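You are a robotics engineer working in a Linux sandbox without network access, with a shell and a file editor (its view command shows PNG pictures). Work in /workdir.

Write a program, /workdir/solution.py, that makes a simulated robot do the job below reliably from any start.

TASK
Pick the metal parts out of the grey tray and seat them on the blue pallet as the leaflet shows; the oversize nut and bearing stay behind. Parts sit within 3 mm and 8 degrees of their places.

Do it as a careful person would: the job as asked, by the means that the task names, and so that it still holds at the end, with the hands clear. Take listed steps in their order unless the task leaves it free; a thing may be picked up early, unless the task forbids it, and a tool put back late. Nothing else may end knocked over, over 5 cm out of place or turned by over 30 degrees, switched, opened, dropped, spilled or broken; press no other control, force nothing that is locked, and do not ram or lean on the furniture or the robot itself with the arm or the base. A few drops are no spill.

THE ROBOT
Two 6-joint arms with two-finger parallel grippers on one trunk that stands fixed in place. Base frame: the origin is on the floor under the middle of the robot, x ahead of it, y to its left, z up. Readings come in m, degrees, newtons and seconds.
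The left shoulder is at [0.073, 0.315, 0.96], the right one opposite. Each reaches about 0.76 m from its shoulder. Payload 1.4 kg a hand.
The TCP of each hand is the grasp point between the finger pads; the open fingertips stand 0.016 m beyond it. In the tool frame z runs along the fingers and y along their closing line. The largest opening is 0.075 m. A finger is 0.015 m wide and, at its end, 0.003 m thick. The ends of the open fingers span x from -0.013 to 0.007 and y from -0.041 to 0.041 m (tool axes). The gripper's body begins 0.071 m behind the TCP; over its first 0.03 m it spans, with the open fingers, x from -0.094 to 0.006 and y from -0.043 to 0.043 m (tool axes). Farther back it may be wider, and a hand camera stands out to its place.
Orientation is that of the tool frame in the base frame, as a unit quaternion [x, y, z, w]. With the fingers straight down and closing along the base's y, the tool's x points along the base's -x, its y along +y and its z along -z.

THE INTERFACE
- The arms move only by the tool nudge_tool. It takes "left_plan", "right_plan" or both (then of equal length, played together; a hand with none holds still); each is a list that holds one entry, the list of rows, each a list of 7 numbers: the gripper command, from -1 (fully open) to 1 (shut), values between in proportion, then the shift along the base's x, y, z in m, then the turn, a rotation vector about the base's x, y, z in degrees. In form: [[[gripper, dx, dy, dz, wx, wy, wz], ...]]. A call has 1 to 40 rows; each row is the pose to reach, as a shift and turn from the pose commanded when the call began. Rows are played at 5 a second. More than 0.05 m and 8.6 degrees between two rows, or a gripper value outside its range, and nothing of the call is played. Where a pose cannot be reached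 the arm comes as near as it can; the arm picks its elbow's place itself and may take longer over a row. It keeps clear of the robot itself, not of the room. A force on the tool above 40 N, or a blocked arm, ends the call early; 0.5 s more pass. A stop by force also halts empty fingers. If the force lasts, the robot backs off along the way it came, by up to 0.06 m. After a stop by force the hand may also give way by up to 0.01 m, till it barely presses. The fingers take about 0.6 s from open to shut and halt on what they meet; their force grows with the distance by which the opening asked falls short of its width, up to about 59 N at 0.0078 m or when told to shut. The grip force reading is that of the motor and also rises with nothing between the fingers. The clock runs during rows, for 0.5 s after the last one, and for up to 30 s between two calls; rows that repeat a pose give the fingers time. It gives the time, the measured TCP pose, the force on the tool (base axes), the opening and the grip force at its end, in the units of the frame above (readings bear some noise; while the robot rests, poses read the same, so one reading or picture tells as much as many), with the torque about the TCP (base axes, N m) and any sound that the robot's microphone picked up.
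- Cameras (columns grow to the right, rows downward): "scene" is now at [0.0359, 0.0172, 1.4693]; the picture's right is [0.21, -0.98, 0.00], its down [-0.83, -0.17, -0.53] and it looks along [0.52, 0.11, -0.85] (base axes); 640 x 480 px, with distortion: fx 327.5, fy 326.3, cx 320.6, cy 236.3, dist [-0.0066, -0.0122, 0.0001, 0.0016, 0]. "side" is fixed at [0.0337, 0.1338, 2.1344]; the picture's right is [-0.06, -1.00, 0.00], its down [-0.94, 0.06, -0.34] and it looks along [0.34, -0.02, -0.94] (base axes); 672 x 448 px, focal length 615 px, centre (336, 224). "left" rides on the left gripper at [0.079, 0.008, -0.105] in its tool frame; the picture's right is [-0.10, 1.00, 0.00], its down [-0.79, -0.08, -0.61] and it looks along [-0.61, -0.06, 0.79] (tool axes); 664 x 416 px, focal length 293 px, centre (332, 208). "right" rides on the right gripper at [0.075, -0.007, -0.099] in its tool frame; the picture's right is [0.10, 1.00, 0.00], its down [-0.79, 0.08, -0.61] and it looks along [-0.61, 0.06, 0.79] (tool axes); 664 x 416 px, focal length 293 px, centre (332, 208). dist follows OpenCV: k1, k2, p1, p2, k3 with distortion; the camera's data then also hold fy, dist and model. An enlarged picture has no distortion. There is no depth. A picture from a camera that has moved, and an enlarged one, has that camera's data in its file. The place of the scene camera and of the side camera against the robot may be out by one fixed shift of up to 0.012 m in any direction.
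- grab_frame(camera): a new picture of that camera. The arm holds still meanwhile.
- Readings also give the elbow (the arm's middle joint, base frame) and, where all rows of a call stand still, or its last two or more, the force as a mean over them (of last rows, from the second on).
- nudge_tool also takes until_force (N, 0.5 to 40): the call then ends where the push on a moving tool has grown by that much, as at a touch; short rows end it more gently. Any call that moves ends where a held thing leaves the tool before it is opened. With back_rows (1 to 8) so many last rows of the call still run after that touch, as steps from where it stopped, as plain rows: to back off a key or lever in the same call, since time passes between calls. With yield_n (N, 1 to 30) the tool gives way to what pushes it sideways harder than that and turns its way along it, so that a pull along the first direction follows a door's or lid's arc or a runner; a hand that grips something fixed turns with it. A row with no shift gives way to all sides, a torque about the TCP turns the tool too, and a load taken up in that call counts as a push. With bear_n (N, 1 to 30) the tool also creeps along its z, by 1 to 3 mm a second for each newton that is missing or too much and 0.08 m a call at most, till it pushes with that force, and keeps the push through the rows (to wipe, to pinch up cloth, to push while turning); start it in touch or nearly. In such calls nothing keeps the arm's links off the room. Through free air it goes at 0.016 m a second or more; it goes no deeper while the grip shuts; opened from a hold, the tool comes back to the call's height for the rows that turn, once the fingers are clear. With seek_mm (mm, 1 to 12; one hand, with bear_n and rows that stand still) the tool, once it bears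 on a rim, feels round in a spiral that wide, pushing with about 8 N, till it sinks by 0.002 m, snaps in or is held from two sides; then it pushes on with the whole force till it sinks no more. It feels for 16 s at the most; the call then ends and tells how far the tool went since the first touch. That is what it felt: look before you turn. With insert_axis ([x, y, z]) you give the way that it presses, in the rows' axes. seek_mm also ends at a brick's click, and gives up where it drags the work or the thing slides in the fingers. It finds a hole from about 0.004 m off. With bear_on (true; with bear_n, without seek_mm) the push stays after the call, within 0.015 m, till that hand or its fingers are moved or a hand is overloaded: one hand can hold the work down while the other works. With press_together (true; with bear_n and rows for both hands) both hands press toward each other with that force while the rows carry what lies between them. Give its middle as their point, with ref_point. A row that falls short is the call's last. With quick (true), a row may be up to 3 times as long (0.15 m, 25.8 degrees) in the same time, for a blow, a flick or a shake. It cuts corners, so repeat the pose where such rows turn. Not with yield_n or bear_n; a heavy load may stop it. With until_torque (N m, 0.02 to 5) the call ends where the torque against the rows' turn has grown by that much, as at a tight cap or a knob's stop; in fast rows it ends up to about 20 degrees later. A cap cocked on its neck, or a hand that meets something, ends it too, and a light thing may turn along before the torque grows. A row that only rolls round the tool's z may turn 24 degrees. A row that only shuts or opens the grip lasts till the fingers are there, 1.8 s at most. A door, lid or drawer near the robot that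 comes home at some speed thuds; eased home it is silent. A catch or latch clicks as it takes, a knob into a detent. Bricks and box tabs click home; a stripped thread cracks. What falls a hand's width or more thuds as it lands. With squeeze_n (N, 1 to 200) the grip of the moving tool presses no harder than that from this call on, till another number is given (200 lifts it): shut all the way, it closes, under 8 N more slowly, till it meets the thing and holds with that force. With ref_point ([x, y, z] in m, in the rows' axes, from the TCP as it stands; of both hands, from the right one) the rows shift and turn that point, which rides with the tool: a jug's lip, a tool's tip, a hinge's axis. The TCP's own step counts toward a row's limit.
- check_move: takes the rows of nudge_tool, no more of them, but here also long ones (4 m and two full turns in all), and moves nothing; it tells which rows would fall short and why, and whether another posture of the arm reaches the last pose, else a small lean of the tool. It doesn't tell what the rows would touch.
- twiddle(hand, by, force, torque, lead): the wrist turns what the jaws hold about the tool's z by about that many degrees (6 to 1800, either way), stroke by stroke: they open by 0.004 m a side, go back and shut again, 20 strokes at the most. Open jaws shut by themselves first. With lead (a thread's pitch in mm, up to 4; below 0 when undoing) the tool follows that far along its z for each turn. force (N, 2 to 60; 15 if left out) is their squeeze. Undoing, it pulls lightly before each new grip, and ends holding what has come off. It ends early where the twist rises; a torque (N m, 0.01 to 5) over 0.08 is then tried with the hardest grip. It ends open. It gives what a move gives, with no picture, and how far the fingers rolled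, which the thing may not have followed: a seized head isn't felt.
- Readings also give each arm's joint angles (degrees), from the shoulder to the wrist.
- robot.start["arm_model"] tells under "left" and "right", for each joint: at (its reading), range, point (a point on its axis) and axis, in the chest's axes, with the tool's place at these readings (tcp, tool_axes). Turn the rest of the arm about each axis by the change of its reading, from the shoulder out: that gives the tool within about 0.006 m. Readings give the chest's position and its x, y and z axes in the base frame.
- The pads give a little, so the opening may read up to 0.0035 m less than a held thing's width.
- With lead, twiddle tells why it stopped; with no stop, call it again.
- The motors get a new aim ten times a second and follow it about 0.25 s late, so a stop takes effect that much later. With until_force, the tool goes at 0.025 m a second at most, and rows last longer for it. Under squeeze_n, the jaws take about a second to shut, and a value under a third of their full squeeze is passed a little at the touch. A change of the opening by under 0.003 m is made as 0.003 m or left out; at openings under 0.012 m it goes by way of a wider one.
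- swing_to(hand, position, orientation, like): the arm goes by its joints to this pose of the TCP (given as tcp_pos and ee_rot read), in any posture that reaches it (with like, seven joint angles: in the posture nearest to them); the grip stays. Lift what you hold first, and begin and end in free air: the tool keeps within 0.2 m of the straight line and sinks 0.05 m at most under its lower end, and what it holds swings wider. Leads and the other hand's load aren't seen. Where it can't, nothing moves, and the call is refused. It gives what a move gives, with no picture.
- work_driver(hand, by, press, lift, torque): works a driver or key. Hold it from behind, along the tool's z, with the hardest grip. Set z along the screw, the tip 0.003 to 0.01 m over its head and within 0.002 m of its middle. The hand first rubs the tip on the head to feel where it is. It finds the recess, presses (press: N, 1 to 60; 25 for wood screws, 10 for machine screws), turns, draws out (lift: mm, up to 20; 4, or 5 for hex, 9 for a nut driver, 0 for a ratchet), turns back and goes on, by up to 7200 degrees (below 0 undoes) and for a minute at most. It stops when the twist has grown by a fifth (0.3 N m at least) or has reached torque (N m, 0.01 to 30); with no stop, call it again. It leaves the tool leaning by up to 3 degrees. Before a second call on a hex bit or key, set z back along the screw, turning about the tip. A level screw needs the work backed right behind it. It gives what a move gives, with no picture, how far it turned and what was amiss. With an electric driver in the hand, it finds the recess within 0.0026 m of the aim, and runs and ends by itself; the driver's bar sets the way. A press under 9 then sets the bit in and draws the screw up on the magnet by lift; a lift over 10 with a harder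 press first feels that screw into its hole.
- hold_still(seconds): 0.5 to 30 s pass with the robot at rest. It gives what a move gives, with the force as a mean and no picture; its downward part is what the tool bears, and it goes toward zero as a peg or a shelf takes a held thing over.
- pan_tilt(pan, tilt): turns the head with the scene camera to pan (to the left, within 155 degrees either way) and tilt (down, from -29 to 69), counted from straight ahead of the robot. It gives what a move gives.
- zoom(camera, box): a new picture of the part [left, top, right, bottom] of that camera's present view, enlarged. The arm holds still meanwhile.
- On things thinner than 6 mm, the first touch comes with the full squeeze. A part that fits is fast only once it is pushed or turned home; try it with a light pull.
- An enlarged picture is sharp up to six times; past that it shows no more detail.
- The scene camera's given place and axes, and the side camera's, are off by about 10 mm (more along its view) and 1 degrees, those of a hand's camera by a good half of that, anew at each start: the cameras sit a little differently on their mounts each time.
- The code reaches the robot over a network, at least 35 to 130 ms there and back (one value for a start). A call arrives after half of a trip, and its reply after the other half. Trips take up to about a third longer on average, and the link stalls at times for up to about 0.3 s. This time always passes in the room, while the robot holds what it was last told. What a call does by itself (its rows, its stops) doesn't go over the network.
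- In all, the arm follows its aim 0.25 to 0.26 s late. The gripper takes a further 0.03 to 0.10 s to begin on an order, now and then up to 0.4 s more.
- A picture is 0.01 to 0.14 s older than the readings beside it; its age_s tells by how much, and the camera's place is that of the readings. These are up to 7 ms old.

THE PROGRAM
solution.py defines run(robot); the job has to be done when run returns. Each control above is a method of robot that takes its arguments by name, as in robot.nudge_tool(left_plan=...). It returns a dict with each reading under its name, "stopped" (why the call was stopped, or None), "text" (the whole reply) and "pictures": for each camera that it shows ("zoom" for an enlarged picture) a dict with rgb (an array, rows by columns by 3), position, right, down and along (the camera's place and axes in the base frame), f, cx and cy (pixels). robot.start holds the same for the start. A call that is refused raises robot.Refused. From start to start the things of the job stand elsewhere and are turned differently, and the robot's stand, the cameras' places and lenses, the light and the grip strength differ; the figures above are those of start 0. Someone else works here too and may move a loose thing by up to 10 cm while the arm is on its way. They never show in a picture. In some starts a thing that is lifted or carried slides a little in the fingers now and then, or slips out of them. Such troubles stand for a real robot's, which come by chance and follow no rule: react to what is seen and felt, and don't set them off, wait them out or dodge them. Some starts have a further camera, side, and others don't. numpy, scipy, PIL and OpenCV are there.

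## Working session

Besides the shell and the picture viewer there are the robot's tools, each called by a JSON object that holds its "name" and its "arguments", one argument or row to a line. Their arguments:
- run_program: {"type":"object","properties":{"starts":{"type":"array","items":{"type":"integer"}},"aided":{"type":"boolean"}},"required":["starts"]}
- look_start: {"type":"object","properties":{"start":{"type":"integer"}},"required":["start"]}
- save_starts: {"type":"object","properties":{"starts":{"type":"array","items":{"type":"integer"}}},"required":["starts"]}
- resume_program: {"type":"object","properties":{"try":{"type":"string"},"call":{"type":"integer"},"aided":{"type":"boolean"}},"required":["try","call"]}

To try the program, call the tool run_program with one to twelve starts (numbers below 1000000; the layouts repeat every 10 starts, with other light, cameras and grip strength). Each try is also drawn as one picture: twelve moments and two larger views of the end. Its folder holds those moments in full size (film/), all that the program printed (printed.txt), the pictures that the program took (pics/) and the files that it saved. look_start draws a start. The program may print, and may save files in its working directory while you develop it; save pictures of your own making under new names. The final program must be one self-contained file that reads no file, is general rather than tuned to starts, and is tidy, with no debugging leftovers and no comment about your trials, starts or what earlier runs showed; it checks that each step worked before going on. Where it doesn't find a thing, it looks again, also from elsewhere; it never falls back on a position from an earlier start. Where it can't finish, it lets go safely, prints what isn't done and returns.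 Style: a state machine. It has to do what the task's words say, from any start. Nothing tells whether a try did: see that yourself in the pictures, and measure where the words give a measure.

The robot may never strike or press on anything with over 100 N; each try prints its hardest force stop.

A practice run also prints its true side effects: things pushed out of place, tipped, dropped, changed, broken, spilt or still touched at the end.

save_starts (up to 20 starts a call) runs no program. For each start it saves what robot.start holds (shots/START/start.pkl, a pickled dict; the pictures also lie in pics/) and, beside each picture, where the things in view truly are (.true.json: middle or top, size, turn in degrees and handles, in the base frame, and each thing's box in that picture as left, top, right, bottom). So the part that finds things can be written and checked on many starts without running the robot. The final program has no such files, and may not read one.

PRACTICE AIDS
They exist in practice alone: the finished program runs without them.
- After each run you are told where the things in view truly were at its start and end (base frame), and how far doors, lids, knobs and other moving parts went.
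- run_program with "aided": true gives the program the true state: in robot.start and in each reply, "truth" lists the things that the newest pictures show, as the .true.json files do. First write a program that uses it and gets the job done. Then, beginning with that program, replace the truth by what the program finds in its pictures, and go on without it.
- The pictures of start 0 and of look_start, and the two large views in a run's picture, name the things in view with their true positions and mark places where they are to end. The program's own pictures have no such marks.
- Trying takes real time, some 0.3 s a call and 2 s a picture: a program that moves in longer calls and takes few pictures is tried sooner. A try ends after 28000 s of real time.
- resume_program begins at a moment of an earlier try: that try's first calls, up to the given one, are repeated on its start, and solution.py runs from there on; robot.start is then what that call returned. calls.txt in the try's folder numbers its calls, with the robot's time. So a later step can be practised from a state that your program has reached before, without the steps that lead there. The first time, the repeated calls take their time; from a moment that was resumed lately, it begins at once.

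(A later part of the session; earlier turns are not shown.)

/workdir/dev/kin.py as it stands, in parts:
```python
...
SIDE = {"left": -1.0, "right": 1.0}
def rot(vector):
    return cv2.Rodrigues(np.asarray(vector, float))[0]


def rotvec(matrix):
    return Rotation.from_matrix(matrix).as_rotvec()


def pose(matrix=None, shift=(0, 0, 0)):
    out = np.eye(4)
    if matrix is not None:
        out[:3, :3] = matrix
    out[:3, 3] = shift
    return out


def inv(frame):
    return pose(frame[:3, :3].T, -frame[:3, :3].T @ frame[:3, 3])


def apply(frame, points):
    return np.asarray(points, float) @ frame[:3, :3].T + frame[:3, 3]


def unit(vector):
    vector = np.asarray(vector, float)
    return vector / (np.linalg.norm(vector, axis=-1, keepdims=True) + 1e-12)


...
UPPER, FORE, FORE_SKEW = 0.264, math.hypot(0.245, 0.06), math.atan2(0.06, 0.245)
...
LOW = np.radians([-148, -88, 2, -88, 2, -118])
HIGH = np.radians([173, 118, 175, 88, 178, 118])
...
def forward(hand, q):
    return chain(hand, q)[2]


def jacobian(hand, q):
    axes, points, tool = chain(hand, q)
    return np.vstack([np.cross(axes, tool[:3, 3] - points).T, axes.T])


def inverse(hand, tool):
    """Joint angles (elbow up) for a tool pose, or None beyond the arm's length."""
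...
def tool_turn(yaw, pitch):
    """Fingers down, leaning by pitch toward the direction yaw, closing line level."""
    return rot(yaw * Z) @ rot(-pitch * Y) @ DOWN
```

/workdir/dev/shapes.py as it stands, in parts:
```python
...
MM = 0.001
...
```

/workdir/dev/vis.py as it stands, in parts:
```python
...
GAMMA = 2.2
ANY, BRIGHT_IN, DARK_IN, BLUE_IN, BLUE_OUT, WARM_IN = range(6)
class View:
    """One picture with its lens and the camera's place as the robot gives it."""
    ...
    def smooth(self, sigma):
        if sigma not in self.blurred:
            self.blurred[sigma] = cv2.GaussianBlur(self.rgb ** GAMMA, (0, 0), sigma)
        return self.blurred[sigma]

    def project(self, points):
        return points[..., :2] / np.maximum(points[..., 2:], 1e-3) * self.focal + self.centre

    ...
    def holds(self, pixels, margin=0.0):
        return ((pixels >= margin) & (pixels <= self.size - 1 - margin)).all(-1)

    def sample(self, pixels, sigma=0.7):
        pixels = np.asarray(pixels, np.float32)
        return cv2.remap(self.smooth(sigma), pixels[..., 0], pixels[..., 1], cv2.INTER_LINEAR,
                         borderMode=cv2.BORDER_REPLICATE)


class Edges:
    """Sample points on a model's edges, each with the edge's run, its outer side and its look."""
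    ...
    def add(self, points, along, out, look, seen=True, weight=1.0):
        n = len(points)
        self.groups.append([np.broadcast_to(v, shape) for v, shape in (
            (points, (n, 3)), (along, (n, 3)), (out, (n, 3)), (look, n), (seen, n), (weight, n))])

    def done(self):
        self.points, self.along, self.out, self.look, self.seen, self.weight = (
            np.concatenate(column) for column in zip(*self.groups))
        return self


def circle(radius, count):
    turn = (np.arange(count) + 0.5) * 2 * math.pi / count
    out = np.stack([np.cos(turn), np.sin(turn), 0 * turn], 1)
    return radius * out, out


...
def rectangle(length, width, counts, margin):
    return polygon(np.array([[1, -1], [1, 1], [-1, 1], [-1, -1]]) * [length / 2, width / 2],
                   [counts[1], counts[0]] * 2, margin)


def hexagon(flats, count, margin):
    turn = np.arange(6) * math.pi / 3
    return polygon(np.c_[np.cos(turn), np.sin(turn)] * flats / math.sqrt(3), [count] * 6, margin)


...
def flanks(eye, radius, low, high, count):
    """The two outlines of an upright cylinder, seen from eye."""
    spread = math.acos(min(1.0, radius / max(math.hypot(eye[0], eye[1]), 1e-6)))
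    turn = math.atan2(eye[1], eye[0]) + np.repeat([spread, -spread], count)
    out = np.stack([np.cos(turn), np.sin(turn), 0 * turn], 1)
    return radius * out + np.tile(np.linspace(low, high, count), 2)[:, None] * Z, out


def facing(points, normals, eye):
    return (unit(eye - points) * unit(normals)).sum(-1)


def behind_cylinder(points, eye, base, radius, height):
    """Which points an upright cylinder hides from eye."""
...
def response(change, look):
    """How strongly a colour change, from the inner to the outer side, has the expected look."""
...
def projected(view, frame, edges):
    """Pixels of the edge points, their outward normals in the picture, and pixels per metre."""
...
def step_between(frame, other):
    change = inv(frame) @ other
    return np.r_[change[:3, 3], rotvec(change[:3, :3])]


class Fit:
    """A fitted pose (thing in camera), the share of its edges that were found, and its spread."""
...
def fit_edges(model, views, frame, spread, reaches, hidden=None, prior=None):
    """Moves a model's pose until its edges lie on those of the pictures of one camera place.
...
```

View /tmp/a.png

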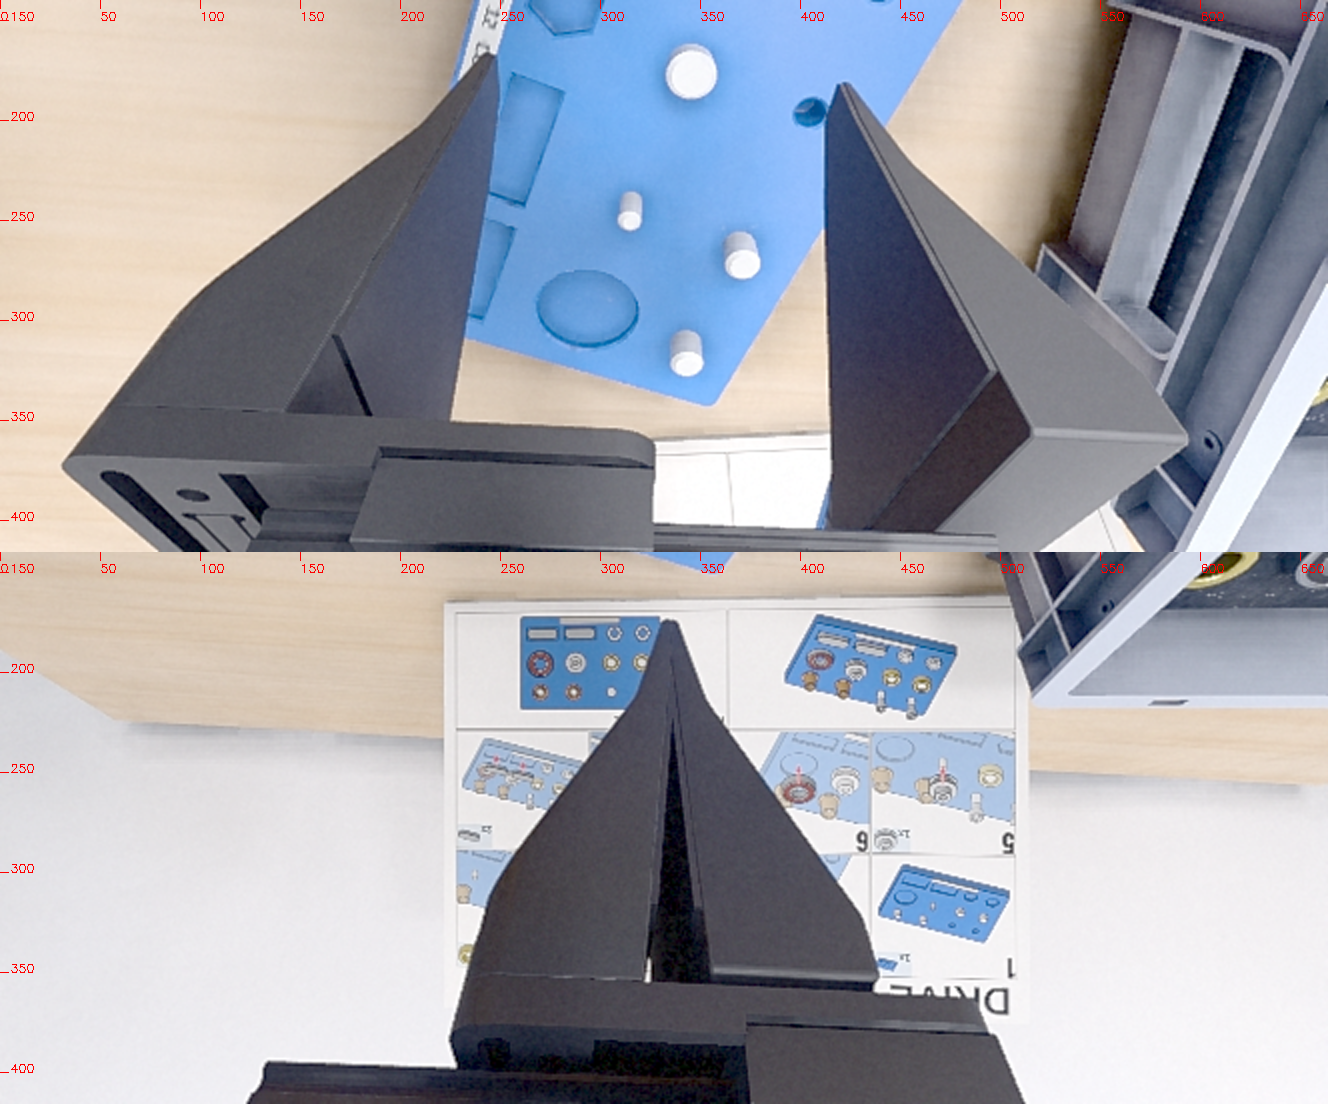

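```bash
cd /workdir/dev; cat >> vis.py <<'E'


def rank(model, view, frame, frames, blur, hidden=None):
    """Scores many poses near frame by the contrast across the model's edges, blurred by blur (m)."""
    edges = model.edges(inv(frame)[:3, 3])
    _, normals, scale, ahead = projected(view, frame, edges)
    keep = edges.seen & ahead
    if hidden is not None:
        keep &= ~hidden(apply(frame, edges.points))
    index = np.flatnonzero(keep)
    index = index[::max(1, len(index) // 150)]
    if not len(index):
        return np.zeros(len(frames))
    sigma = max(0.7, round(2 * blur * np.median(scale[index])) / 2)
    pixels = view.project(edges.points[index] @ frames[:, :3, :3].transpose(0, 2, 1) + frames[:, None, :3, 3])
    pixels = np.clip(pixels, -100, 2000)
    inner, outer = (view.sample(pixels + k * sigma * normals[index], sigma) ** (1 / GAMMA) for k in (-1, 1))
    contrast = response((outer - inner).transpose(1, 0, 2), edges.look[index]).T
    return (np.tanh(np.maximum(contrast, 0) / 0.15) * view.holds(pixels) * edges.weight[index]).mean(1)


def distinct(frames, scores, count, apart, radius):
    """The best poses that differ by more than apart, judged at the origin and at radius from it."""
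    marks = np.stack([frames[:, :3, 3] + frames[:, :3, :3] @ (radius * axis) for axis in (0 * X, X, Z)], 1)
    scores, chosen = scores.copy(), []
    while len(chosen) < count and scores.max() > 0:
        best = scores.argmax()
        chosen.append(frames[best])
        scores[np.linalg.norm(marks - marks[best], axis=2).max(1) < apart] = 0
    return chosen


def grid(*axes):
    return np.stack(np.meshgrid(*axes, indexing="ij"), -1).reshape(-1, len(axes))


def poses(turns, shifts):
    out = np.tile(np.eye(4), (len(shifts), 1, 1))
    out[:, :3, :3], out[:, :3, 3] = Rotation.from_rotvec(turns).as_matrix(), shifts
    return out
E
cat > pallet.py <<'E'

# ---------------------------------------------------------------- the pallet and the tray

class Seat:
    """A place on the pallet: a pin (radius, height) or a pocket (outline, depth), in the pallet's frame."""

    def __init__(self, kind, x, y, pin=None, pocket=None):
        self.kind, self.pin, self.pocket = kind, pin, pocket
        self.middle = np.array([x, y, 0]) * MM
        self.frame = pose(shift=self.middle - (pocket[1] if pocket else 0) * Z)
        self.entry = pin[1] if pin else pocket[1]
        self.filled = False


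def leaflet_seats():
    """The seats in the order of the leaflet's steps."""
    hole, ring = (circle(6.5 * MM, 20), 14 * MM), (circle(24 * MM, 48), 5 * MM)
    six, slot = (hexagon(25 * MM, 4, 2 * MM), 5 * MM), (rectangle(57 * MM, 21 * MM, (12, 5), 3 * MM), 4 * MM)
    return [Seat("screw", -96, 54, pocket=hole), Seat("screw", -40, 54, pocket=hole),
            Seat("bush", 30, 54, pin=(7.5 * MM, 16 * MM)), Seat("bush", 92, 54, pin=(7.5 * MM, 16 * MM)),
            Seat("collar", -96, 0, pin=(9.5 * MM, 12 * MM)), Seat("collar", -40, 0, pin=(9.5 * MM, 12 * MM)),
            Seat("pulley", 26, 0, pin=(4.6 * MM, 18 * MM)), Seat("bearing", 92, 2, pocket=ring),
            Seat("nut", -98, -54, pocket=six), Seat("nut", -46, -54, pocket=six),
            Seat("key", 18, -54, pocket=slot), Seat("key", 88, -54, pocket=slot)]


class Pallet:
    """Origin in the middle of the top face, x along the long side, the label toward -y."""

    LENGTH, WIDTH, HEIGHT = 0.26, 0.172, 0.025

    def __init__(self):
        self.seats = leaflet_seats()
        self.frame = None

    def posts(self):
        """What stands on the pallet, as upright cylinders: foot, radius, height."""
        for seat in self.seats:
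            if seat.filled:
                for middle, radius, height in KINDS[seat.kind].posts:
                    yield seat.frame[:3, 3] + middle, radius, height
            elif seat.pin:
                yield (seat.middle, *seat.pin)

    def edges(self, eye):
        edges = Edges()
        rim, out = rectangle(self.LENGTH, self.WIDTH, (40, 26), 8 * MM)
        top = facing(rim, out + Z, eye)[:, None] < 0
        edges.add(rim - 0.9 * MM * np.where(top, out, Z), np.cross(Z, out), out, BLUE_IN, facing(rim, out, eye) < 0)
        rim, out = rectangle(110 * MM, 11 * MM, (20, 3), 2 * MM)
        edges.add(rim - 78 * MM * Y, np.cross(Z, out), out, BLUE_OUT)
        for seat in self.seats:
            if not seat.filled:
                (self.pin_edges if seat.pin else self.pocket_edges)(edges, seat, eye)
        edges.done()
        for foot, radius, height in self.posts():
            own = np.linalg.norm(edges.points[:, :2] - foot[:2], axis=1) < radius + 0.1 * MM
            edges.seen = edges.seen & (own | ~behind_cylinder(edges.points, eye, foot, radius + MM, height + MM))
        return edges

    @staticmethod
    def pin_edges(edges, seat, eye):
        (radius, height), chamfer = seat.pin, 2 * MM
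        rim, out = circle(radius, 24)
        rim, along = rim + seat.middle, np.cross(Z, out)
        wall, cone = facing(rim, out, eye), facing(rim + height * Z, out + Z, eye)
        edges.add(rim, along, out, BLUE_OUT, wall > 0.1)
        edges.add(rim + (height - chamfer) * Z, along, out, BLUE_OUT, (wall < 0) & (cone > 0.05))
        edges.add(rim + height * Z - chamfer * out, along, out, BLUE_OUT, cone < -0.05)
        points, side = flanks(eye - seat.middle, radius, 2 * MM, height - 3 * MM, 5)
        edges.add(points + seat.middle, Z, side, BLUE_OUT, np.linalg.norm((eye - seat.middle)[:2]) > 0.05)

    @staticmethod
    def pocket_edges(edges, seat, eye):
        (rim, out), depth = seat.pocket
        rim, along, deep = rim + seat.middle, np.cross(Z, out), depth > 10 * MM
        wall = facing(rim, -out, eye) > 0.3
        edges.add(rim - 1.4 * MM * Z, along, out, DARK_IN, wall | (deep & (facing(rim, Z - out, eye) > 0.1)), 0.7)
        if not deep:
            edges.add(rim - depth * Z, along, out, BRIGHT_IN, wall, 0.5)


def blue_mask(view):
    red, green, blue = cv2.GaussianBlur(view.rgb, (0, 0), 1).transpose(2, 0, 1)
    return ((blue - red > 0.42 * blue) & (blue > green) & (blue > 0.25)).astype(np.uint8)


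def on_plane(view, camera, pixels, height):
    """Where the pixels' rays meet the level plane at that height."""
    rays = view.rays(pixels) @ camera[:3, :3].T
    return camera[:3, 3] + rays * (height - camera[2, 3]) / np.minimum(rays[..., 2:], -1e-3)


def pallet_guess(view, camera):
    """A rough pose of the pallet, up to half a turn, from the largest blue patch and its size."""
    outlines = cv2.findContours(blue_mask(view), cv2.RETR_EXTERNAL, cv2.CHAIN_APPROX_NONE)[0]
    if not outlines:
        return None
    flat = on_plane(view, camera, max(outlines, key=cv2.contourArea)[:, 0], camera[2, 3] - 1) - camera[:3, 3]
    middle, sides, angle = cv2.minAreaRect(flat[:, :2].astype(np.float32))
    if not 1.1 < max(sides) / max(min(sides), 1e-6) < 2.1:
        return None
    drop = (Pallet.LENGTH + Pallet.WIDTH + 0.012) / sum(sides)
    yaw = math.radians(angle + (90 if sides[1] > sides[0] else 0))
    return pose(rot(yaw * Z), camera[:3, 3] + drop * np.array([*middle, -1]))


def fit_pallet(pallet, views, starts, hidden=None, spread=(0.03,) * 3 + (0.1,) * 3):
    fits = [fit_edges(pallet, views[:1], start, spread, np.array([9, 6, 4, 3, 2, 1.2]) * MM, hidden) for start in starts]
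    if not fits:
        return Fit(np.eye(4))
    return fit_edges(pallet, views, max(fits, key=lambda fit: fit.count).frame, spread, [1.5 * MM, 0.8 * MM], hidden)
E
cat > arm.py <<'E'

# ---------------------------------------------------------------- the arms

TIP = np.array([0.005, 0.0, 0.016])
FULL_OPENING = 0.075


def finger_back(z):
    """The tool's x of a finger's slanted edge at the tool's z."""
    return np.interp(z, [-0.054, -0.04, -0.019, 0.016], [-0.094, -0.054, -0.03, -0.005])


def finger_thickness(z):
    return np.interp(z, [-0.049, -0.011, 0.016], [0.022, 0.007, 0.003])


def loads(q):
    """Stand-ins for gravity's torque on the shoulder, the elbow and the wrist's two bends."""
    upper, fore = math.sin(q[1]), math.sin(q[1] + q[2] - FORE_SKEW)
    pitch, roll = q[1] + q[2] + q[3] - math.pi, q[4] - math.pi / 2
    hand = -math.sin(pitch) * math.cos(roll)
    return np.array([0, upper + 0.8 * fore + 0.25 * hand - 1.3, fore + 0.3 * hand - 0.95, hand,
                     -math.sin(roll) * math.cos(pitch), 0])


def eased(count):
    part = np.arange(1, count + 1) / count
    return part * part * (3 - 2 * part) if count > 3 else part


class Arm:
    """One arm: its readings, what is known of their errors, and its motion."""

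    def __init__(self, link, hand):
        self.link, self.hand = link, hand
        self.offsets, self.sag = np.zeros(6), np.zeros(6)
        self.friction = np.radians([0.29, 0.85, 0.55, 0.33, 0.42, 0.42])
        self.grip = -1.0
        self.read(link.robot.start)
        self.command = self.q.copy()
        self.lens = View(link.robot.start["pictures"][hand])
        self.mount = inv(forward(hand, self.q)) @ self.lens.frame

    def read(self, reply):
        q = np.radians(np.delete(reply[self.hand + "_joint angles"], 2))
        slope = jacobian(self.hand, q)[:3]
        miss = reply[self.hand + "_tcp_pos"] - forward(self.hand, q)[:3, 3]
        self.q = q + slope.T @ np.linalg.solve(slope @ slope.T + 0.02 * np.eye(3), miss)
        self.opening = reply[self.hand + "_gripper_width"]

    def error(self, q):
        return self.offsets + self.sag * loads(q)

    def tool(self, q=None):
        """Where the tool truly is at these readings."""
        q = self.q if q is None else q
        return forward(self.hand, q + self.error(q))

    def camera(self):
        return self.tool() @ self.mount

    def solve(self, tool, margin=0.03):
        """The readings at which the tool truly has this pose, or None."""
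        true = inverse(self.hand, tool)
        if true is None:
            return None
        q = true - self.error(true - self.error(true))
        if (q < LOW + margin).any() or (q > HIGH - margin).any() or min(q[2], true[2]) < FORE_SKEW + 0.12 + 3 * margin:
            return None
        return q

    def send(self, commands, **options):
        """Plays joint commands as rows of tool poses; tells whether all were played."""
        frames, last = [], self.command
        for q in commands:
            gap = step_between(forward(self.hand, last), forward(self.hand, q))
            count = int(max(np.linalg.norm(gap[:3]) / 0.044, np.linalg.norm(gap[3:]) / 0.135)) + 1
            frames += [last + (q - last) * (i + 1) / count for i in range(count)]
            last = q
        for first in range(0, len(frames), 40):
            origin = forward(self.hand, self.command)
            rows = [[self.grip, *(tool[:3, 3] - origin[:3, 3]), *np.degrees(rotvec(tool[:3, :3] @ origin[:3, :3].T))]
                    for tool in (forward(self.hand, q) for q in frames[first:first + 40])]
            reply = self.link.call("nudge_tool", **{self.hand + "_plan": [np.array(rows).tolist()]}, **options)
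            if reply["stopped"]:
                self.command = self.q.copy()
                return False
            self.command = frames[first:first + 40][-1]
        return True

    def follow(self, path, **options):
        """Moves through joint readings, leading each joint by its friction."""
        commands, lead, last = [], self.command - self.q, self.q
        for q in path:
            moving = np.abs(q - last) > 4e-4
            lead = np.where(moving, np.sign(q - last) * self.friction, lead)
            last = np.where(moving, q, last)
            commands.append(last + lead)
        return self.send(commands, **options)

    def swing(self, *stops):
        """Moves by the joints through these readings, easing in and out."""
        stops = np.array([self.q, *stops])
        tools = [forward(self.hand, q) for q in stops]
        gaps = [step_between(a, b) for a, b in zip(tools, tools[1:])]
        lengths = np.cumsum([0] + [max(np.linalg.norm(gap[:3]) / 0.035, np.linalg.norm(gap[3:]) / 0.11,
                                       np.abs(b - a).max() / 0.13, 1e-3) for gap, a, b in zip(gaps, stops, stops[1:])])
        marks = eased(int(lengths[-1] * 1.2) + 2) * lengths[-1]
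        return self.follow(np.array([np.interp(marks, lengths, column) for column in stops.T]).T)

    def set_opening(self, opening, **options):
        self.grip = float(np.clip(1 - 2 * opening / FULL_OPENING, -1, 1))
        return self.send([self.command] * 2, **options)

    def hides(self, points):
        """Which points, given in the camera's frame, the fingers or the gripper's body hide."""
        eye, run = self.mount[:3, 3], points @ self.mount[:3, :3].T
        half, margin = self.opening / 2, 1.2 * MM

        def crossing(axis, level):
            part = (level - eye[axis]) / np.where(np.abs(run[:, axis]) < 1e-9, 1e-9, run[:, axis])
            return (part > 0) & (part < 1), (eye + part[:, None] * run).T

        met, (x, y, z) = crossing(0, 0.007)
        hidden = met & (z < TIP[2] + margin) & (np.abs(y) > half - margin) & (np.abs(y) < half + finger_thickness(z) + margin)
        hidden |= met & (z < -0.055)
        for side in (-1, 1):
            met, (x, y, z) = crossing(1, side * (half - 0.4 * MM))
            hidden |= met & (z < TIP[2] + margin) & (x < 0.007 + margin) & (x > finger_back(z) - margin)
        return hidden

    def look(self, points=None, most=6.0):
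        """A picture of the hand's camera: all of it, or enlarged round these points of the room."""
        return self.link.picture(self.hand, self.lens, None if points is None else apply(inv(self.camera()), points), most)


class Link:
    """The robot's calls, with the arms' readings kept up to date."""

    def __init__(self, robot):
        self.robot = robot
        self.arms = {hand: Arm(self, hand) for hand in SIDE}

    def call(self, name, **arguments):
        reply = getattr(self.robot, name)(**arguments)
        if "left_tcp_pos" in reply:
            for arm in self.arms.values():
                arm.read(reply)
        return reply

    def picture(self, camera, lens, points=None, most=6.0):
        """A picture of that camera, enlarged round points in its frame as far as they allow."""
        if points is not None:
            pixels = np.clip(lens.project(points), 0, lens.size)
            half = lens.size / 2 * max(1 / most, (np.ptp(pixels, axis=0) / lens.size).max())
            if half[0] < 0.45 * lens.size[0]:
                middle = np.clip((pixels.min(0) + pixels.max(0)) / 2, half, lens.size - half)
                box = np.r_[middle - half, middle + half].round(1).tolist()
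                return View(self.call("zoom", camera=camera, box=box)["pictures"]["zoom"])
        return View(self.call("grab_frame", camera=camera)["pictures"][camera])


def corners(half_sizes):
    return grid(*[[-half, half] for half in half_sizes])


def fingertips(opened, shut):
    """The pixels of the two open fingertips: the tops of what darkens when the fingers open."""
    before, after = (view.smooth(1.0).sum(-1) for view in (shut, opened))
    before = before * np.median(after[:40] / (before[:40] + 1e-4))
    dark = cv2.morphologyEx((after < 0.55 * before).astype(np.uint8), cv2.MORPH_OPEN, np.ones((3, 3), np.uint8))
    count, labels, stats, _ = cv2.connectedComponentsWithStats(dark)
    if count < 3:
        return None
    tips = []
    for label in 1 + np.argsort(-stats[1:, cv2.CC_STAT_AREA])[:2]:
        rows, columns = np.nonzero(labels == label)
        top = rows <= rows.min() + opened.focal[0] / 130
        tips.append([columns[top].mean(), rows.min() - 0.5])
    return np.array(sorted(tips))


def mount_from_tips(arm, view, pixels):
    """The camera's pose on the tool that puts the open fingertips on these pixels, or None."""
    rays = unit(view.rays(pixels)) @ arm.mount[:3, :3].T
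    tips = TIP + np.array([[-1], [1]]) * Y * (arm.opening / 2 + 1.5 * MM)
    across = np.eye(3) - rays[:, :, None] * rays[:, None, :]
    place = np.linalg.solve(across.sum(0), (across @ tips[:, :, None]).sum(0))[:, 0]
    if np.linalg.norm(across[0] @ (tips[0] - place)) > 1.5 * MM or np.linalg.norm(place - arm.mount[:3, 3]) > 0.035:
        return None
    return pose(arm.mount[:3, :3], place)
E
cat > rec.py <<'E'

import pickle as _pk, time as _time, traceback as _tb
np.set_printoptions(precision=2,suppress=True,linewidth=170)
class Rec:
    def __init__(s,r):
        s.r=r; s.start=r.start; s.Refused=r.Refused; s.log=[]; s.t0=_time.time(); s.notes=[]
    def __getattr__(s,name):
        def f(**k):
            a=getattr(s.r,name)(**k)
            b=dict(a); b['pictures']={c:{x:y for x,y in p.items() if x!='rgb'} for c,p in a.get('pictures',{}).items()}
            s.log.append((name,k,b))
            if a.get('stopped'): print('   [stopped]',len(s.log),a['stopped'])
            return a
        return f
    def save(s): _pk.dump(dict(start=s.start,log=s.log,notes=s.notes),open('rec.pkl','wb'))
_run=run
def run(robot):
    global REC
    REC=Rec(robot)
    try: _run(REC)
    finally:
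        REC.save(); print('real',round(_time.time()-REC.t0),'cpu',round(_time.process_time()))
E
cat > exp3.py <<'E'
KINDS={}
def run(robot):
    link=Link(robot); pallet=Pallet(); rng=np.random.default_rng(0)
    park=np.radians([-52,2,92,80,90,0])
    for arm in link.arms.values():
        arm.swing(np.radians([-25,-5,88,55,90,0]))
        pts=lambda: apply(arm.tool(),TIP+corners([.012,.05,.012]))
        a=arm.look(pts()); arm.set_opening(0.01); b=arm.look(pts()); arm.set_opening(1)
        t=fingertips(a,b); m=mount_from_tips(arm,a,t); print(arm.hand,t.ravel(),arm.mount[:3,3]*1000,None if m is None else m[:3,3]*1000)
        if m is not None: arm.mount=m
        arm.swing(park)
    link.call('pan_tilt',pan=0,tilt=55)
    full=link.picture('scene',None); g=pallet_guess(full,full.frame)
    v=link.picture('scene',full,apply(inv(full.frame)@g,corners([.16,.12,.01])))
    f=fit_pallet(pallet,[v],[inv(v.frame)@g@pose(rot(k*math.pi*Z)) for k in(0,1)]); W=v.frame@f.frame
    print('scene',f.share,W[:3,3]*1000,np.degrees(rotvec(W[:3,:3])))
    REC.notes.append(('scene',v.frame,f.frame))
    tray=[t for t in robot.start['truth'] if t['name']=='toothed pulley']
    c=np.array(tray[0]['centre']) if tray else W[:3,3]+[0,.45,.05]
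    for dy,h in((-.036,(.17,.22,.04)),(.06,(.12,.1,.01)),(-.13,(.12,.1,.01))): link.picture('scene',full,apply(inv(full.frame),c+[0,dy,0]+corners(h)))
    pallet.frame=pose(rot(math.atan2(W[1,0],W[0,0])*Z),W[:3,3])
    for arm in link.arms.values():
        n=0
        for i in range(4000):
            R=tool_turn(rng.uniform(-2.2,2.2),rng.uniform(-.3,.6)); dist=rng.uniform(.2,.36 if arm.hand=='right' else .6)
            C=R@arm.mount[:3,:3]; T=pose(C,W[:3,3]-dist*C@unit([rng.uniform(-.3,.3),-.35,1]))@inv(arm.mount)
            q=arm.solve(T,.08)
            if q is None or T[2,3]<(.95 if T[1,3]>W[1,3]+.03 else .9) or T[2,3]>1.1 or T[0,3]>W[0,3]+.03 or abs(q[4]-math.pi/2)>.6 or q[0]<-.7: continue
            arm.swing((arm.q+q)/2-[0,.15,0,0,0,0],q); e=np.degrees(arm.q-q)
            v=arm.look(apply(pallet.frame,corners([.17,.13,.01]))); F=inv(arm.camera())@pallet.frame
            s=np.radians(np.arange(-9,9.1,.9)); turns=grid(s,s,np.radians([-4,0,4])); fr=poses(turns,0*turns)@F
            f=fit_pallet(pallet,[v],distinct(fr,rank(pallet,v,F,fr,.003,arm.hides),3,.012,.1),arm.hides)
            st=step_between(arm.camera(),pallet.frame@inv(f.frame))
            print(arm.hand,'e',e,'share %.2f %d'%(f.share,f.count),st[:3]*1000,np.degrees(st[3:]))
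            REC.notes.append(('cal',arm.hand,arm.q,arm.mount,f.frame,f.covariance,f.share,arm.command))
            n+=1
            if n>=9: break
        arm.swing((arm.q+park)/2-[0,.2,0,0,0,0],park)
E
cat kin.py vis.py shapes.py pallet.py arm.py exp3.py rec.py > ../solution.py; python3 -c "exec(open('../solution.py').read())"
```

```text
(no output)
```

{"name": "run_program", "arguments": {
  "starts": [0,4,3],
  "aided": true
}}

```text
start 0: the program ran to its end; ended at 91 s after 56 calls; force stops 0; side effects: none; picture: runs/007_start0/film.png
truly, at the start (base frame, m): kit pallet middle [0.513, -0.117, 0.761], turned -43.0 degrees; cap screw middle [0.521, 0.417, 0.812], turned 16.0 degrees; cap screw middle [0.548, 0.193, 0.812], turned -7.0 degrees; bronze bush middle [0.594, 0.44, 0.817], turned -82.0 degrees; bronze bush middle [0.543, 0.267, 0.817], turned -82.0 degrees; shaft collar middle [0.627, 0.182, 0.811], turned 118.0 degrees; shaft collar middle [0.469, 0.294, 0.811], turned -7.0 degrees; toothed pulley middle [0.527, 0.338, 0.817], turned -82.0 degrees; ball bearing middle [0.454, 0.358, 0.811], turned -82.0 degrees; steel nut middle [0.615, 0.312, 0.811], turned -68.0 degrees; steel nut middle [0.439, 0.421, 0.811], turned -41.0 degrees; parallel key middle [0.597, 0.37, 0.81], turned -20.0 degrees; parallel key middle [0.481, 0.17, 0.81], turned 22.0 degrees; oversize nut middle [0.462, 0.234, 0.813], turned -62.0 degrees; grey picking tray middle [0.53, 0.302, 0.799], turned 8.0 degrees
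truly, at the end (base frame, m): kit pallet middle [0.513, -0.117, 0.761], turned -43.0 degrees; cap screw middle [0.521, 0.417, 0.812], turned 16.0 degrees; cap screw middle [0.548, 0.193, 0.812], turned -7.0 degrees; bronze bush middle [0.594, 0.44, 0.817], turned -82.0 degrees; bronze bush middle [0.543, 0.267, 0.817], turned -82.0 degrees; shaft collar middle [0.627, 0.182, 0.811], turned 118.0 degrees; shaft collar middle [0.469, 0.294, 0.811], turned -7.0 degrees; toothed pulley middle [0.527, 0.338, 0.817], turned -82.0 degrees; ball bearing middle [0.454, 0.358, 0.811], turned -82.0 degrees; steel nut middle [0.615, 0.312, 0.811], turned -68.0 degrees; steel nut middle [0.439, 0.421, 0.811], turned -41.0 degrees; parallel key middle [0.597, 0.37, 0.81], turned -20.0 degrees; parallel key middle [0.481, 0.17, 0.81], turned 22.0 degrees; oversize nut middle [0.462, 0.234, 0.813], turned -62.0 degrees; grey picking tray middle [0.53, 0.302, 0.799], turned 8.0 degrees
left [ 98.79 238.5  574.21 201.5 ] [  78.43    7.9  -104.09] [ 76.94   7.71 -98.06]
right [103.51 202.5  503.02 234.5 ] [ 75.52  -7.77 -99.21] [  87.21   -4.02 -113.82]
scene 0.7513159228046438 [ 510.9  -114.94  786.85] [  0.7    0.08 -42.7 ]
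left e [ 0.02  0.11 -0.41  0.3   0.    0.33] share 0.84 316 [ -0.39  17.22 -12.93] [ 0.7   1.72 -1.34]
left e [ 0.05 -0.25  0.13 -0.2  -0.11  0.16] share 0.84 323 [ -0.1   15.58 -11.22] [ 0.19  1.63 -0.78]
left e [ 0.08  0.38 -0.51  0.23  0.35  0.13] share 0.87 387 [ -6.57  19.12 -14.62] [ 1.07  1.15 -1.8 ]
left e [ 0.02 -0.32  0.12  0.05  0.04  0.11] share 0.94 400 [ -4.27  19.69 -15.31] [ 0.45  1.26 -1.14]
left e [ 0.11 -0.06  0.63 -0.28 -0.02  0.3 ] share 0.81 344 [ -1.49  16.93 -15.91] [ 0.36  1.75 -1.22]
left e [ 0.22 -0.09  0.55  0.13  0.06  0.34] share 0.78 305 [ -0.29  15.26 -13.25] [ 0.05  1.63 -1.  ]
left e [ 0.12 -0.43  0.9  -0.33  0.05  0.05] share 0.83 326 [  0.69  14.6  -12.43] [ 0.21  1.79 -0.99]
left e [-0.04  0.5   0.14 -0.21  0.07 -0.05] share 0.91 400 [ -4.41  18.01 -16.29] [ 0.75  1.48 -1.27]
left e [ 0.15  0.09 -0.42  0.51  0.19  0.21] share 0.84 323 [ -0.81  16.54 -14.37] [ 0.63  1.69 -1.29]
right e [-0.11  0.52 -0.07  0.63 -0.01 -0.22] share 0.82 366 [  6.17  22.02 -11.05] [ 0.6  -2.06 -1.91]
right e [-0.04  0.02  0.24 -0.11 -0.06 -0.21] share 0.74 292 [  6.83  16.97 -14.42] [-1.06 -1.91 -1.64]
right e [0.07 0.21 0.07 0.32 0.14 0.07] share 0.77 343 [  7.75  22.12 -10.51] [ 0.27 -1.8  -2.09]
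right e [ 0.02  0.31  0.07 -0.16 -0.27 -0.16] share 0.84 345 [  7.95  22.24 -12.43] [ 0.78 -2.11 -2.1 ]
right e [ 0.15 -0.56  0.72 -0.4  -0.08  0.09] share 0.76 262 [  8.26  13.94 -16.71] [-1.21 -2.06 -1.71]
right e [ 0.06  0.06 -0.22 -0.04  0.05  0.15] share 0.72 244 [  1.63  26.97 -16.59] [ 3.01 -0.95 -0.97]
right e [-0.08  0.3   0.15  0.09  0.12 -0.03] share 0.77 327 [  9.17  21.92 -14.69] [ 0.82 -1.86 -2.17]
right e [ 0.08  0.11  0.27  0.08 -0.05 -0.04] share 0.73 252 [  0.31  11.87 -14.28] [-2.87  0.46  0.96]
right e [-0.03  0.1   0.39 -0.14 -0.03 -0.15] share 0.68 245 [ -2.7    6.65 -20.11] [-2.57  1.1   0.7 ]
real 53 cpu 7

start 4: the program ran to its end; ended at 110 s after 56 calls; force stops 0; side effects: none; picture: runs/007_start4/film.png
truly, at the start (base frame, m): kit pallet middle [0.517, -0.282, 0.761], turned 170.0 degrees; cap screw middle [0.533, 0.283, 0.812], turned 4.0 degrees; cap screw middle [0.513, 0.058, 0.812], turned -18.0 degrees; bronze bush middle [0.609, 0.29, 0.817], turned -94.0 degrees; bronze bush middle [0.523, 0.132, 0.817], turned -94.0 degrees; shaft collar middle [0.588, 0.031, 0.811], turned 106.0 degrees; shaft collar middle [0.456, 0.173, 0.811], turned -19.0 degrees; toothed pulley middle [0.522, 0.204, 0.817], turned -94.0 degrees; ball bearing middle [0.455, 0.239, 0.811], turned -94.0 degrees; steel nut middle [0.603, 0.16, 0.811], turned -80.0 degrees; steel nut middle [0.453, 0.303, 0.811], turned -53.0 degrees; parallel key middle [0.598, 0.221, 0.81], turned -32.0 degrees; parallel key middle [0.443, 0.049, 0.81], turned 10.0 degrees; oversize nut middle [0.438, 0.116, 0.813], turned -74.0 degrees; oversize bearing middle [0.585, 0.097, 0.811], turned -94.0 degrees; grey picking tray middle [0.518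, 0.168, 0.799], turned -4.0 degrees
truly, at the end (base frame, m): kit pallet middle [0.517, -0.282, 0.761], turned 170.0 degrees; cap screw middle [0.533, 0.283, 0.812], turned 4.0 degrees; cap screw middle [0.513, 0.058, 0.812], turned -18.0 degrees; bronze bush middle [0.609, 0.29, 0.817], turned -94.0 degrees; bronze bush middle [0.523, 0.132, 0.817], turned -94.0 degrees; shaft collar middle [0.588, 0.031, 0.811], turned 106.0 degrees; shaft collar middle [0.456, 0.173, 0.811], turned -19.0 degrees; toothed pulley middle [0.522, 0.204, 0.817], turned -94.0 degrees; ball bearing middle [0.455, 0.239, 0.811], turned -94.0 degrees; steel nut middle [0.603, 0.16, 0.811], turned -80.0 degrees; steel nut middle [0.453, 0.303, 0.811], turned -53.0 degrees; parallel key middle [0.598, 0.221, 0.81], turned -32.0 degrees; parallel key middle [0.443, 0.049, 0.81], turned 10.0 degrees
left [120.3  217.5  562.54 180.5 ] [  78.09    8.02 -103.83] [  79.14    7.2  -108.57]
right [ 78.7  162.5  563.22 199.5 ] [  80.25   -8.47 -104.89] [  72.65   -6.68 -100.74]
scene 0.7966729786841953 [ 511.69 -286.56  771.36] [ -0.92   0.98 170.96]
left e [-0.1   0.17  0.12  0.08 -0.04 -0.01] share 0.92 375 [ 4.16  4.65 -1.49] [ 1.92 -2.84  0.74]
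left e [-0.15 -0.32 -0.    0.21 -0.12  0.14] share 0.93 385 [ 4.76  2.72 -2.62] [ 3.34 -1.69  5.28]
left e [ 0.04  0.25 -0.53  0.12  0.02  0.04] share 0.90 373 [ 4.83  3.54 -2.42] [ 3.76 -2.22  4.11]
left e [ 0.28 -0.29  0.49  0.05 -0.2  -0.11] share 0.92 387 [ 5.45  4.76 -2.19] [ 3.79 -1.96  3.87]
left e [ 0.05  0.32 -0.42  0.3  -0.1  -0.23] share 0.92 386 [10.45  1.81 -1.28] [ 4.05 -2.18  3.51]
left e [-0.08  0.16 -0.33  0.09 -0.01 -0.14] share 0.92 387 [ 5.92  1.85 -2.01] [ 3.54 -2.1   5.01]
left e [-0.03  0.21 -0.12 -0.03  0.01 -0.08] share 0.92 392 [ 7.15  2.46 -2.26] [ 3.79 -2.8   2.62]
left e [0.23 0.03 0.07 0.3  0.31 0.2 ] share 0.89 381 [ 9.15  2.71 -2.89] [ 3.74 -2.03  4.31]
left e [ 0.11  0.26 -0.88  0.42  0.21  0.09] share 0.91 394 [ 9.84  1.72 -2.89] [ 4.01 -2.37  3.16]
right e [ 0.01  0.13  0.13 -0.2   0.01  0.06] share 0.79 344 [ 12.33   2.8  -17.31] [ 0.26 -3.39 -1.04]
right e [ 0.15  0.17  0.42 -0.07  0.14 -0.01] share 0.91 375 [ -3.34  -1.49 -12.96] [-3.76 -1.22  2.09]
right e [-0.06  0.23  0.06 -0.07  0.1   0.22] share 0.82 360 [ 12.49   1.21 -13.64] [-0.8 -3.4 -1. ]
right e [-0.07  0.36  0.52  0.22  0.18 -0.07] share 0.80 238 [-6.33 17.69 -7.14] [1.23 2.15 3.51]
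right e [0.18 0.46 0.11 0.01 0.12 0.12] share 0.84 341 [ -7.73   3.72 -10.44] [-1.67  0.57  5.41]
right e [-0.21  0.51 -0.12  0.26 -0.06 -0.05] share 0.74 287 [ 15.92   0.33 -11.25] [-0.7  -4.16 -0.14]
right e [-0.06  0.19  0.02  0.35  0.03  0.08] share 0.91 297 [-10.01   9.78  -5.66] [-0.35  2.11  4.09]
right e [ 0.2   0.01 -0.18  0.21 -0.01  0.03] share 0.89 323 [-6.53 -2.   -9.91] [-3.54 -0.23  3.21]
right e [-0.3   0.12  0.29 -0.07 -0.03 -0.16] share 0.88 298 [-8.36  3.74 -6.95] [-2.27  1.15  4.05]
real 60 cpu 7

start 3: the program ran to its end; ended at 83 s after 44 calls; force stops 0; side effects: none; picture: runs/007_start3/film.png
truly, at the start (base frame, m): kit pallet middle [0.433, -0.393, 0.761], turned 93.0 degrees; cap screw middle [0.474, 0.161, 0.812], turned 9.0 degrees; cap screw middle [0.472, -0.065, 0.812], turned -14.0 degrees; bronze bush middle [0.549, 0.174, 0.817], turned -90.0 degrees; bronze bush middle [0.477, 0.01, 0.817], turned -90.0 degrees; shaft collar middle [0.549, -0.086, 0.811], turned 110.0 degrees; shaft collar middle [0.406, 0.045, 0.811], turned -15.0 degrees; toothed pulley middle [0.47, 0.082, 0.817], turned -90.0 degrees; ball bearing middle [0.4, 0.111, 0.811], turned -90.0 degrees; steel nut middle [0.554, 0.044, 0.811], turned -76.0 degrees; steel nut middle [0.393, 0.175, 0.811], turned -49.0 degrees; parallel key middle [0.544, 0.104, 0.81], turned -28.0 degrees; parallel key middle [0.403, -0.079, 0.81], turned 14.0 degrees; oversize nut middle [0.393, -0.013, 0.813], turned -70.0 degrees; oversize bearing middle [0.541, -0.02, 0.811], turned -90.0 degrees; grey picking tray middle [0.468, 0.046, 0.799], turned 0.0 degrees
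truly, at the end (base frame, m): kit pallet middle [0.433, -0.393, 0.761], turned 93.0 degrees; cap screw middle [0.474, 0.161, 0.812], turned 9.0 degrees; cap screw middle [0.472, -0.065, 0.812], turned -14.0 degrees; bronze bush middle [0.549, 0.174, 0.817], turned -90.0 degrees; bronze bush middle [0.477, 0.01, 0.817], turned -90.0 degrees; shaft collar middle [0.549, -0.086, 0.811], turned 110.0 degrees; shaft collar middle [0.406, 0.045, 0.811], turned -15.0 degrees; toothed pulley middle [0.47, 0.082, 0.817], turned -90.0 degrees; ball bearing middle [0.4, 0.111, 0.811], turned -90.0 degrees; steel nut middle [0.554, 0.044, 0.811], turned -76.0 degrees; steel nut middle [0.393, 0.175, 0.811], turned -49.0 degrees; parallel key middle [0.544, 0.104, 0.81], turned -28.0 degrees; parallel key middle [0.403, -0.079, 0.81], turned 14.0 degrees
left [110.26 238.5  521.08 202.5 ] [  77.21    7.58 -102.93] [  86.18   12.22 -113.9 ]
right [120.3  188.5  581.93 218.5 ] [  79.87   -8.05 -104.95] [  77.96  -11.78 -104.06]
scene 0.8398482390331998 [ 418.19 -415.02  762.35] [ 0.02  0.83 92.7 ]
left e [ 0.07 -0.07  0.2  -0.02 -0.11 -0.23] share 0.95 382 [-13.52   4.19  20.05] [-0.16  0.01 -0.12]
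left e [-0.05  0.2  -0.04  0.23  0.11 -0.11] share 0.89 392 [-22.32  -0.21  13.51] [-0.34 -0.41 -0.36]
left e [-0.02  0.58 -0.22  0.58 -0.28  0.08] share 0.89 396 [-28.06  -3.09   2.94] [-0.41 -0.69 -0.33]
right e [ 0.01 -0.15  0.73 -0.29  0.21  0.13] share 0.81 355 [-18.72 -14.11  -9.01] [1.03 3.8  0.71]
right e [-0.15  0.06  0.05 -0.13  0.01  0.12] share 0.83 311 [-24.24   7.1    3.22] [ 3.73  2.77 -1.48]
right e [-0.18  0.21  0.23 -0.03  0.03 -0.04] share 0.79 354 [-24.3  -11.31  -5.47] [ 2.37  3.87 -0.25]
right e [-0.03  0.66  0.12 -0.19  0.07  0.05] share 0.83 329 [-28.94  11.41   9.93] [ 4.32  1.01 -2.81]
right e [-0.15  0.34  0.02  0.2  -0.39 -0.09] share 0.85 383 [-23.69   9.71  18.02] [ 3.22  0.24 -4.58]
right e [-0.    0.12  0.52 -0.15 -0.17  0.01] share 0.85 366 [-18.74  10.84  19.31] [ 2.76  0.1  -4.61]
right e [-0.02  0.27  0.14  0.26  0.15 -0.07] share 0.84 377 [-19.73 -12.52  -8.58] [1.78 4.06 0.11]
right e [-0.08  0.66 -0.36  0.19 -0.06  0.06] share 0.78 282 [-16.47  14.12  11.7 ] [ 3.86  0.41 -3.66]
right e [ 0.23  0.23 -0.1  -0.08  0.    0.1 ] share 0.83 298 [  4.42 -21.69  -6.69] [-2.42  2.63 -0.54]
real 46 cpu 6
```

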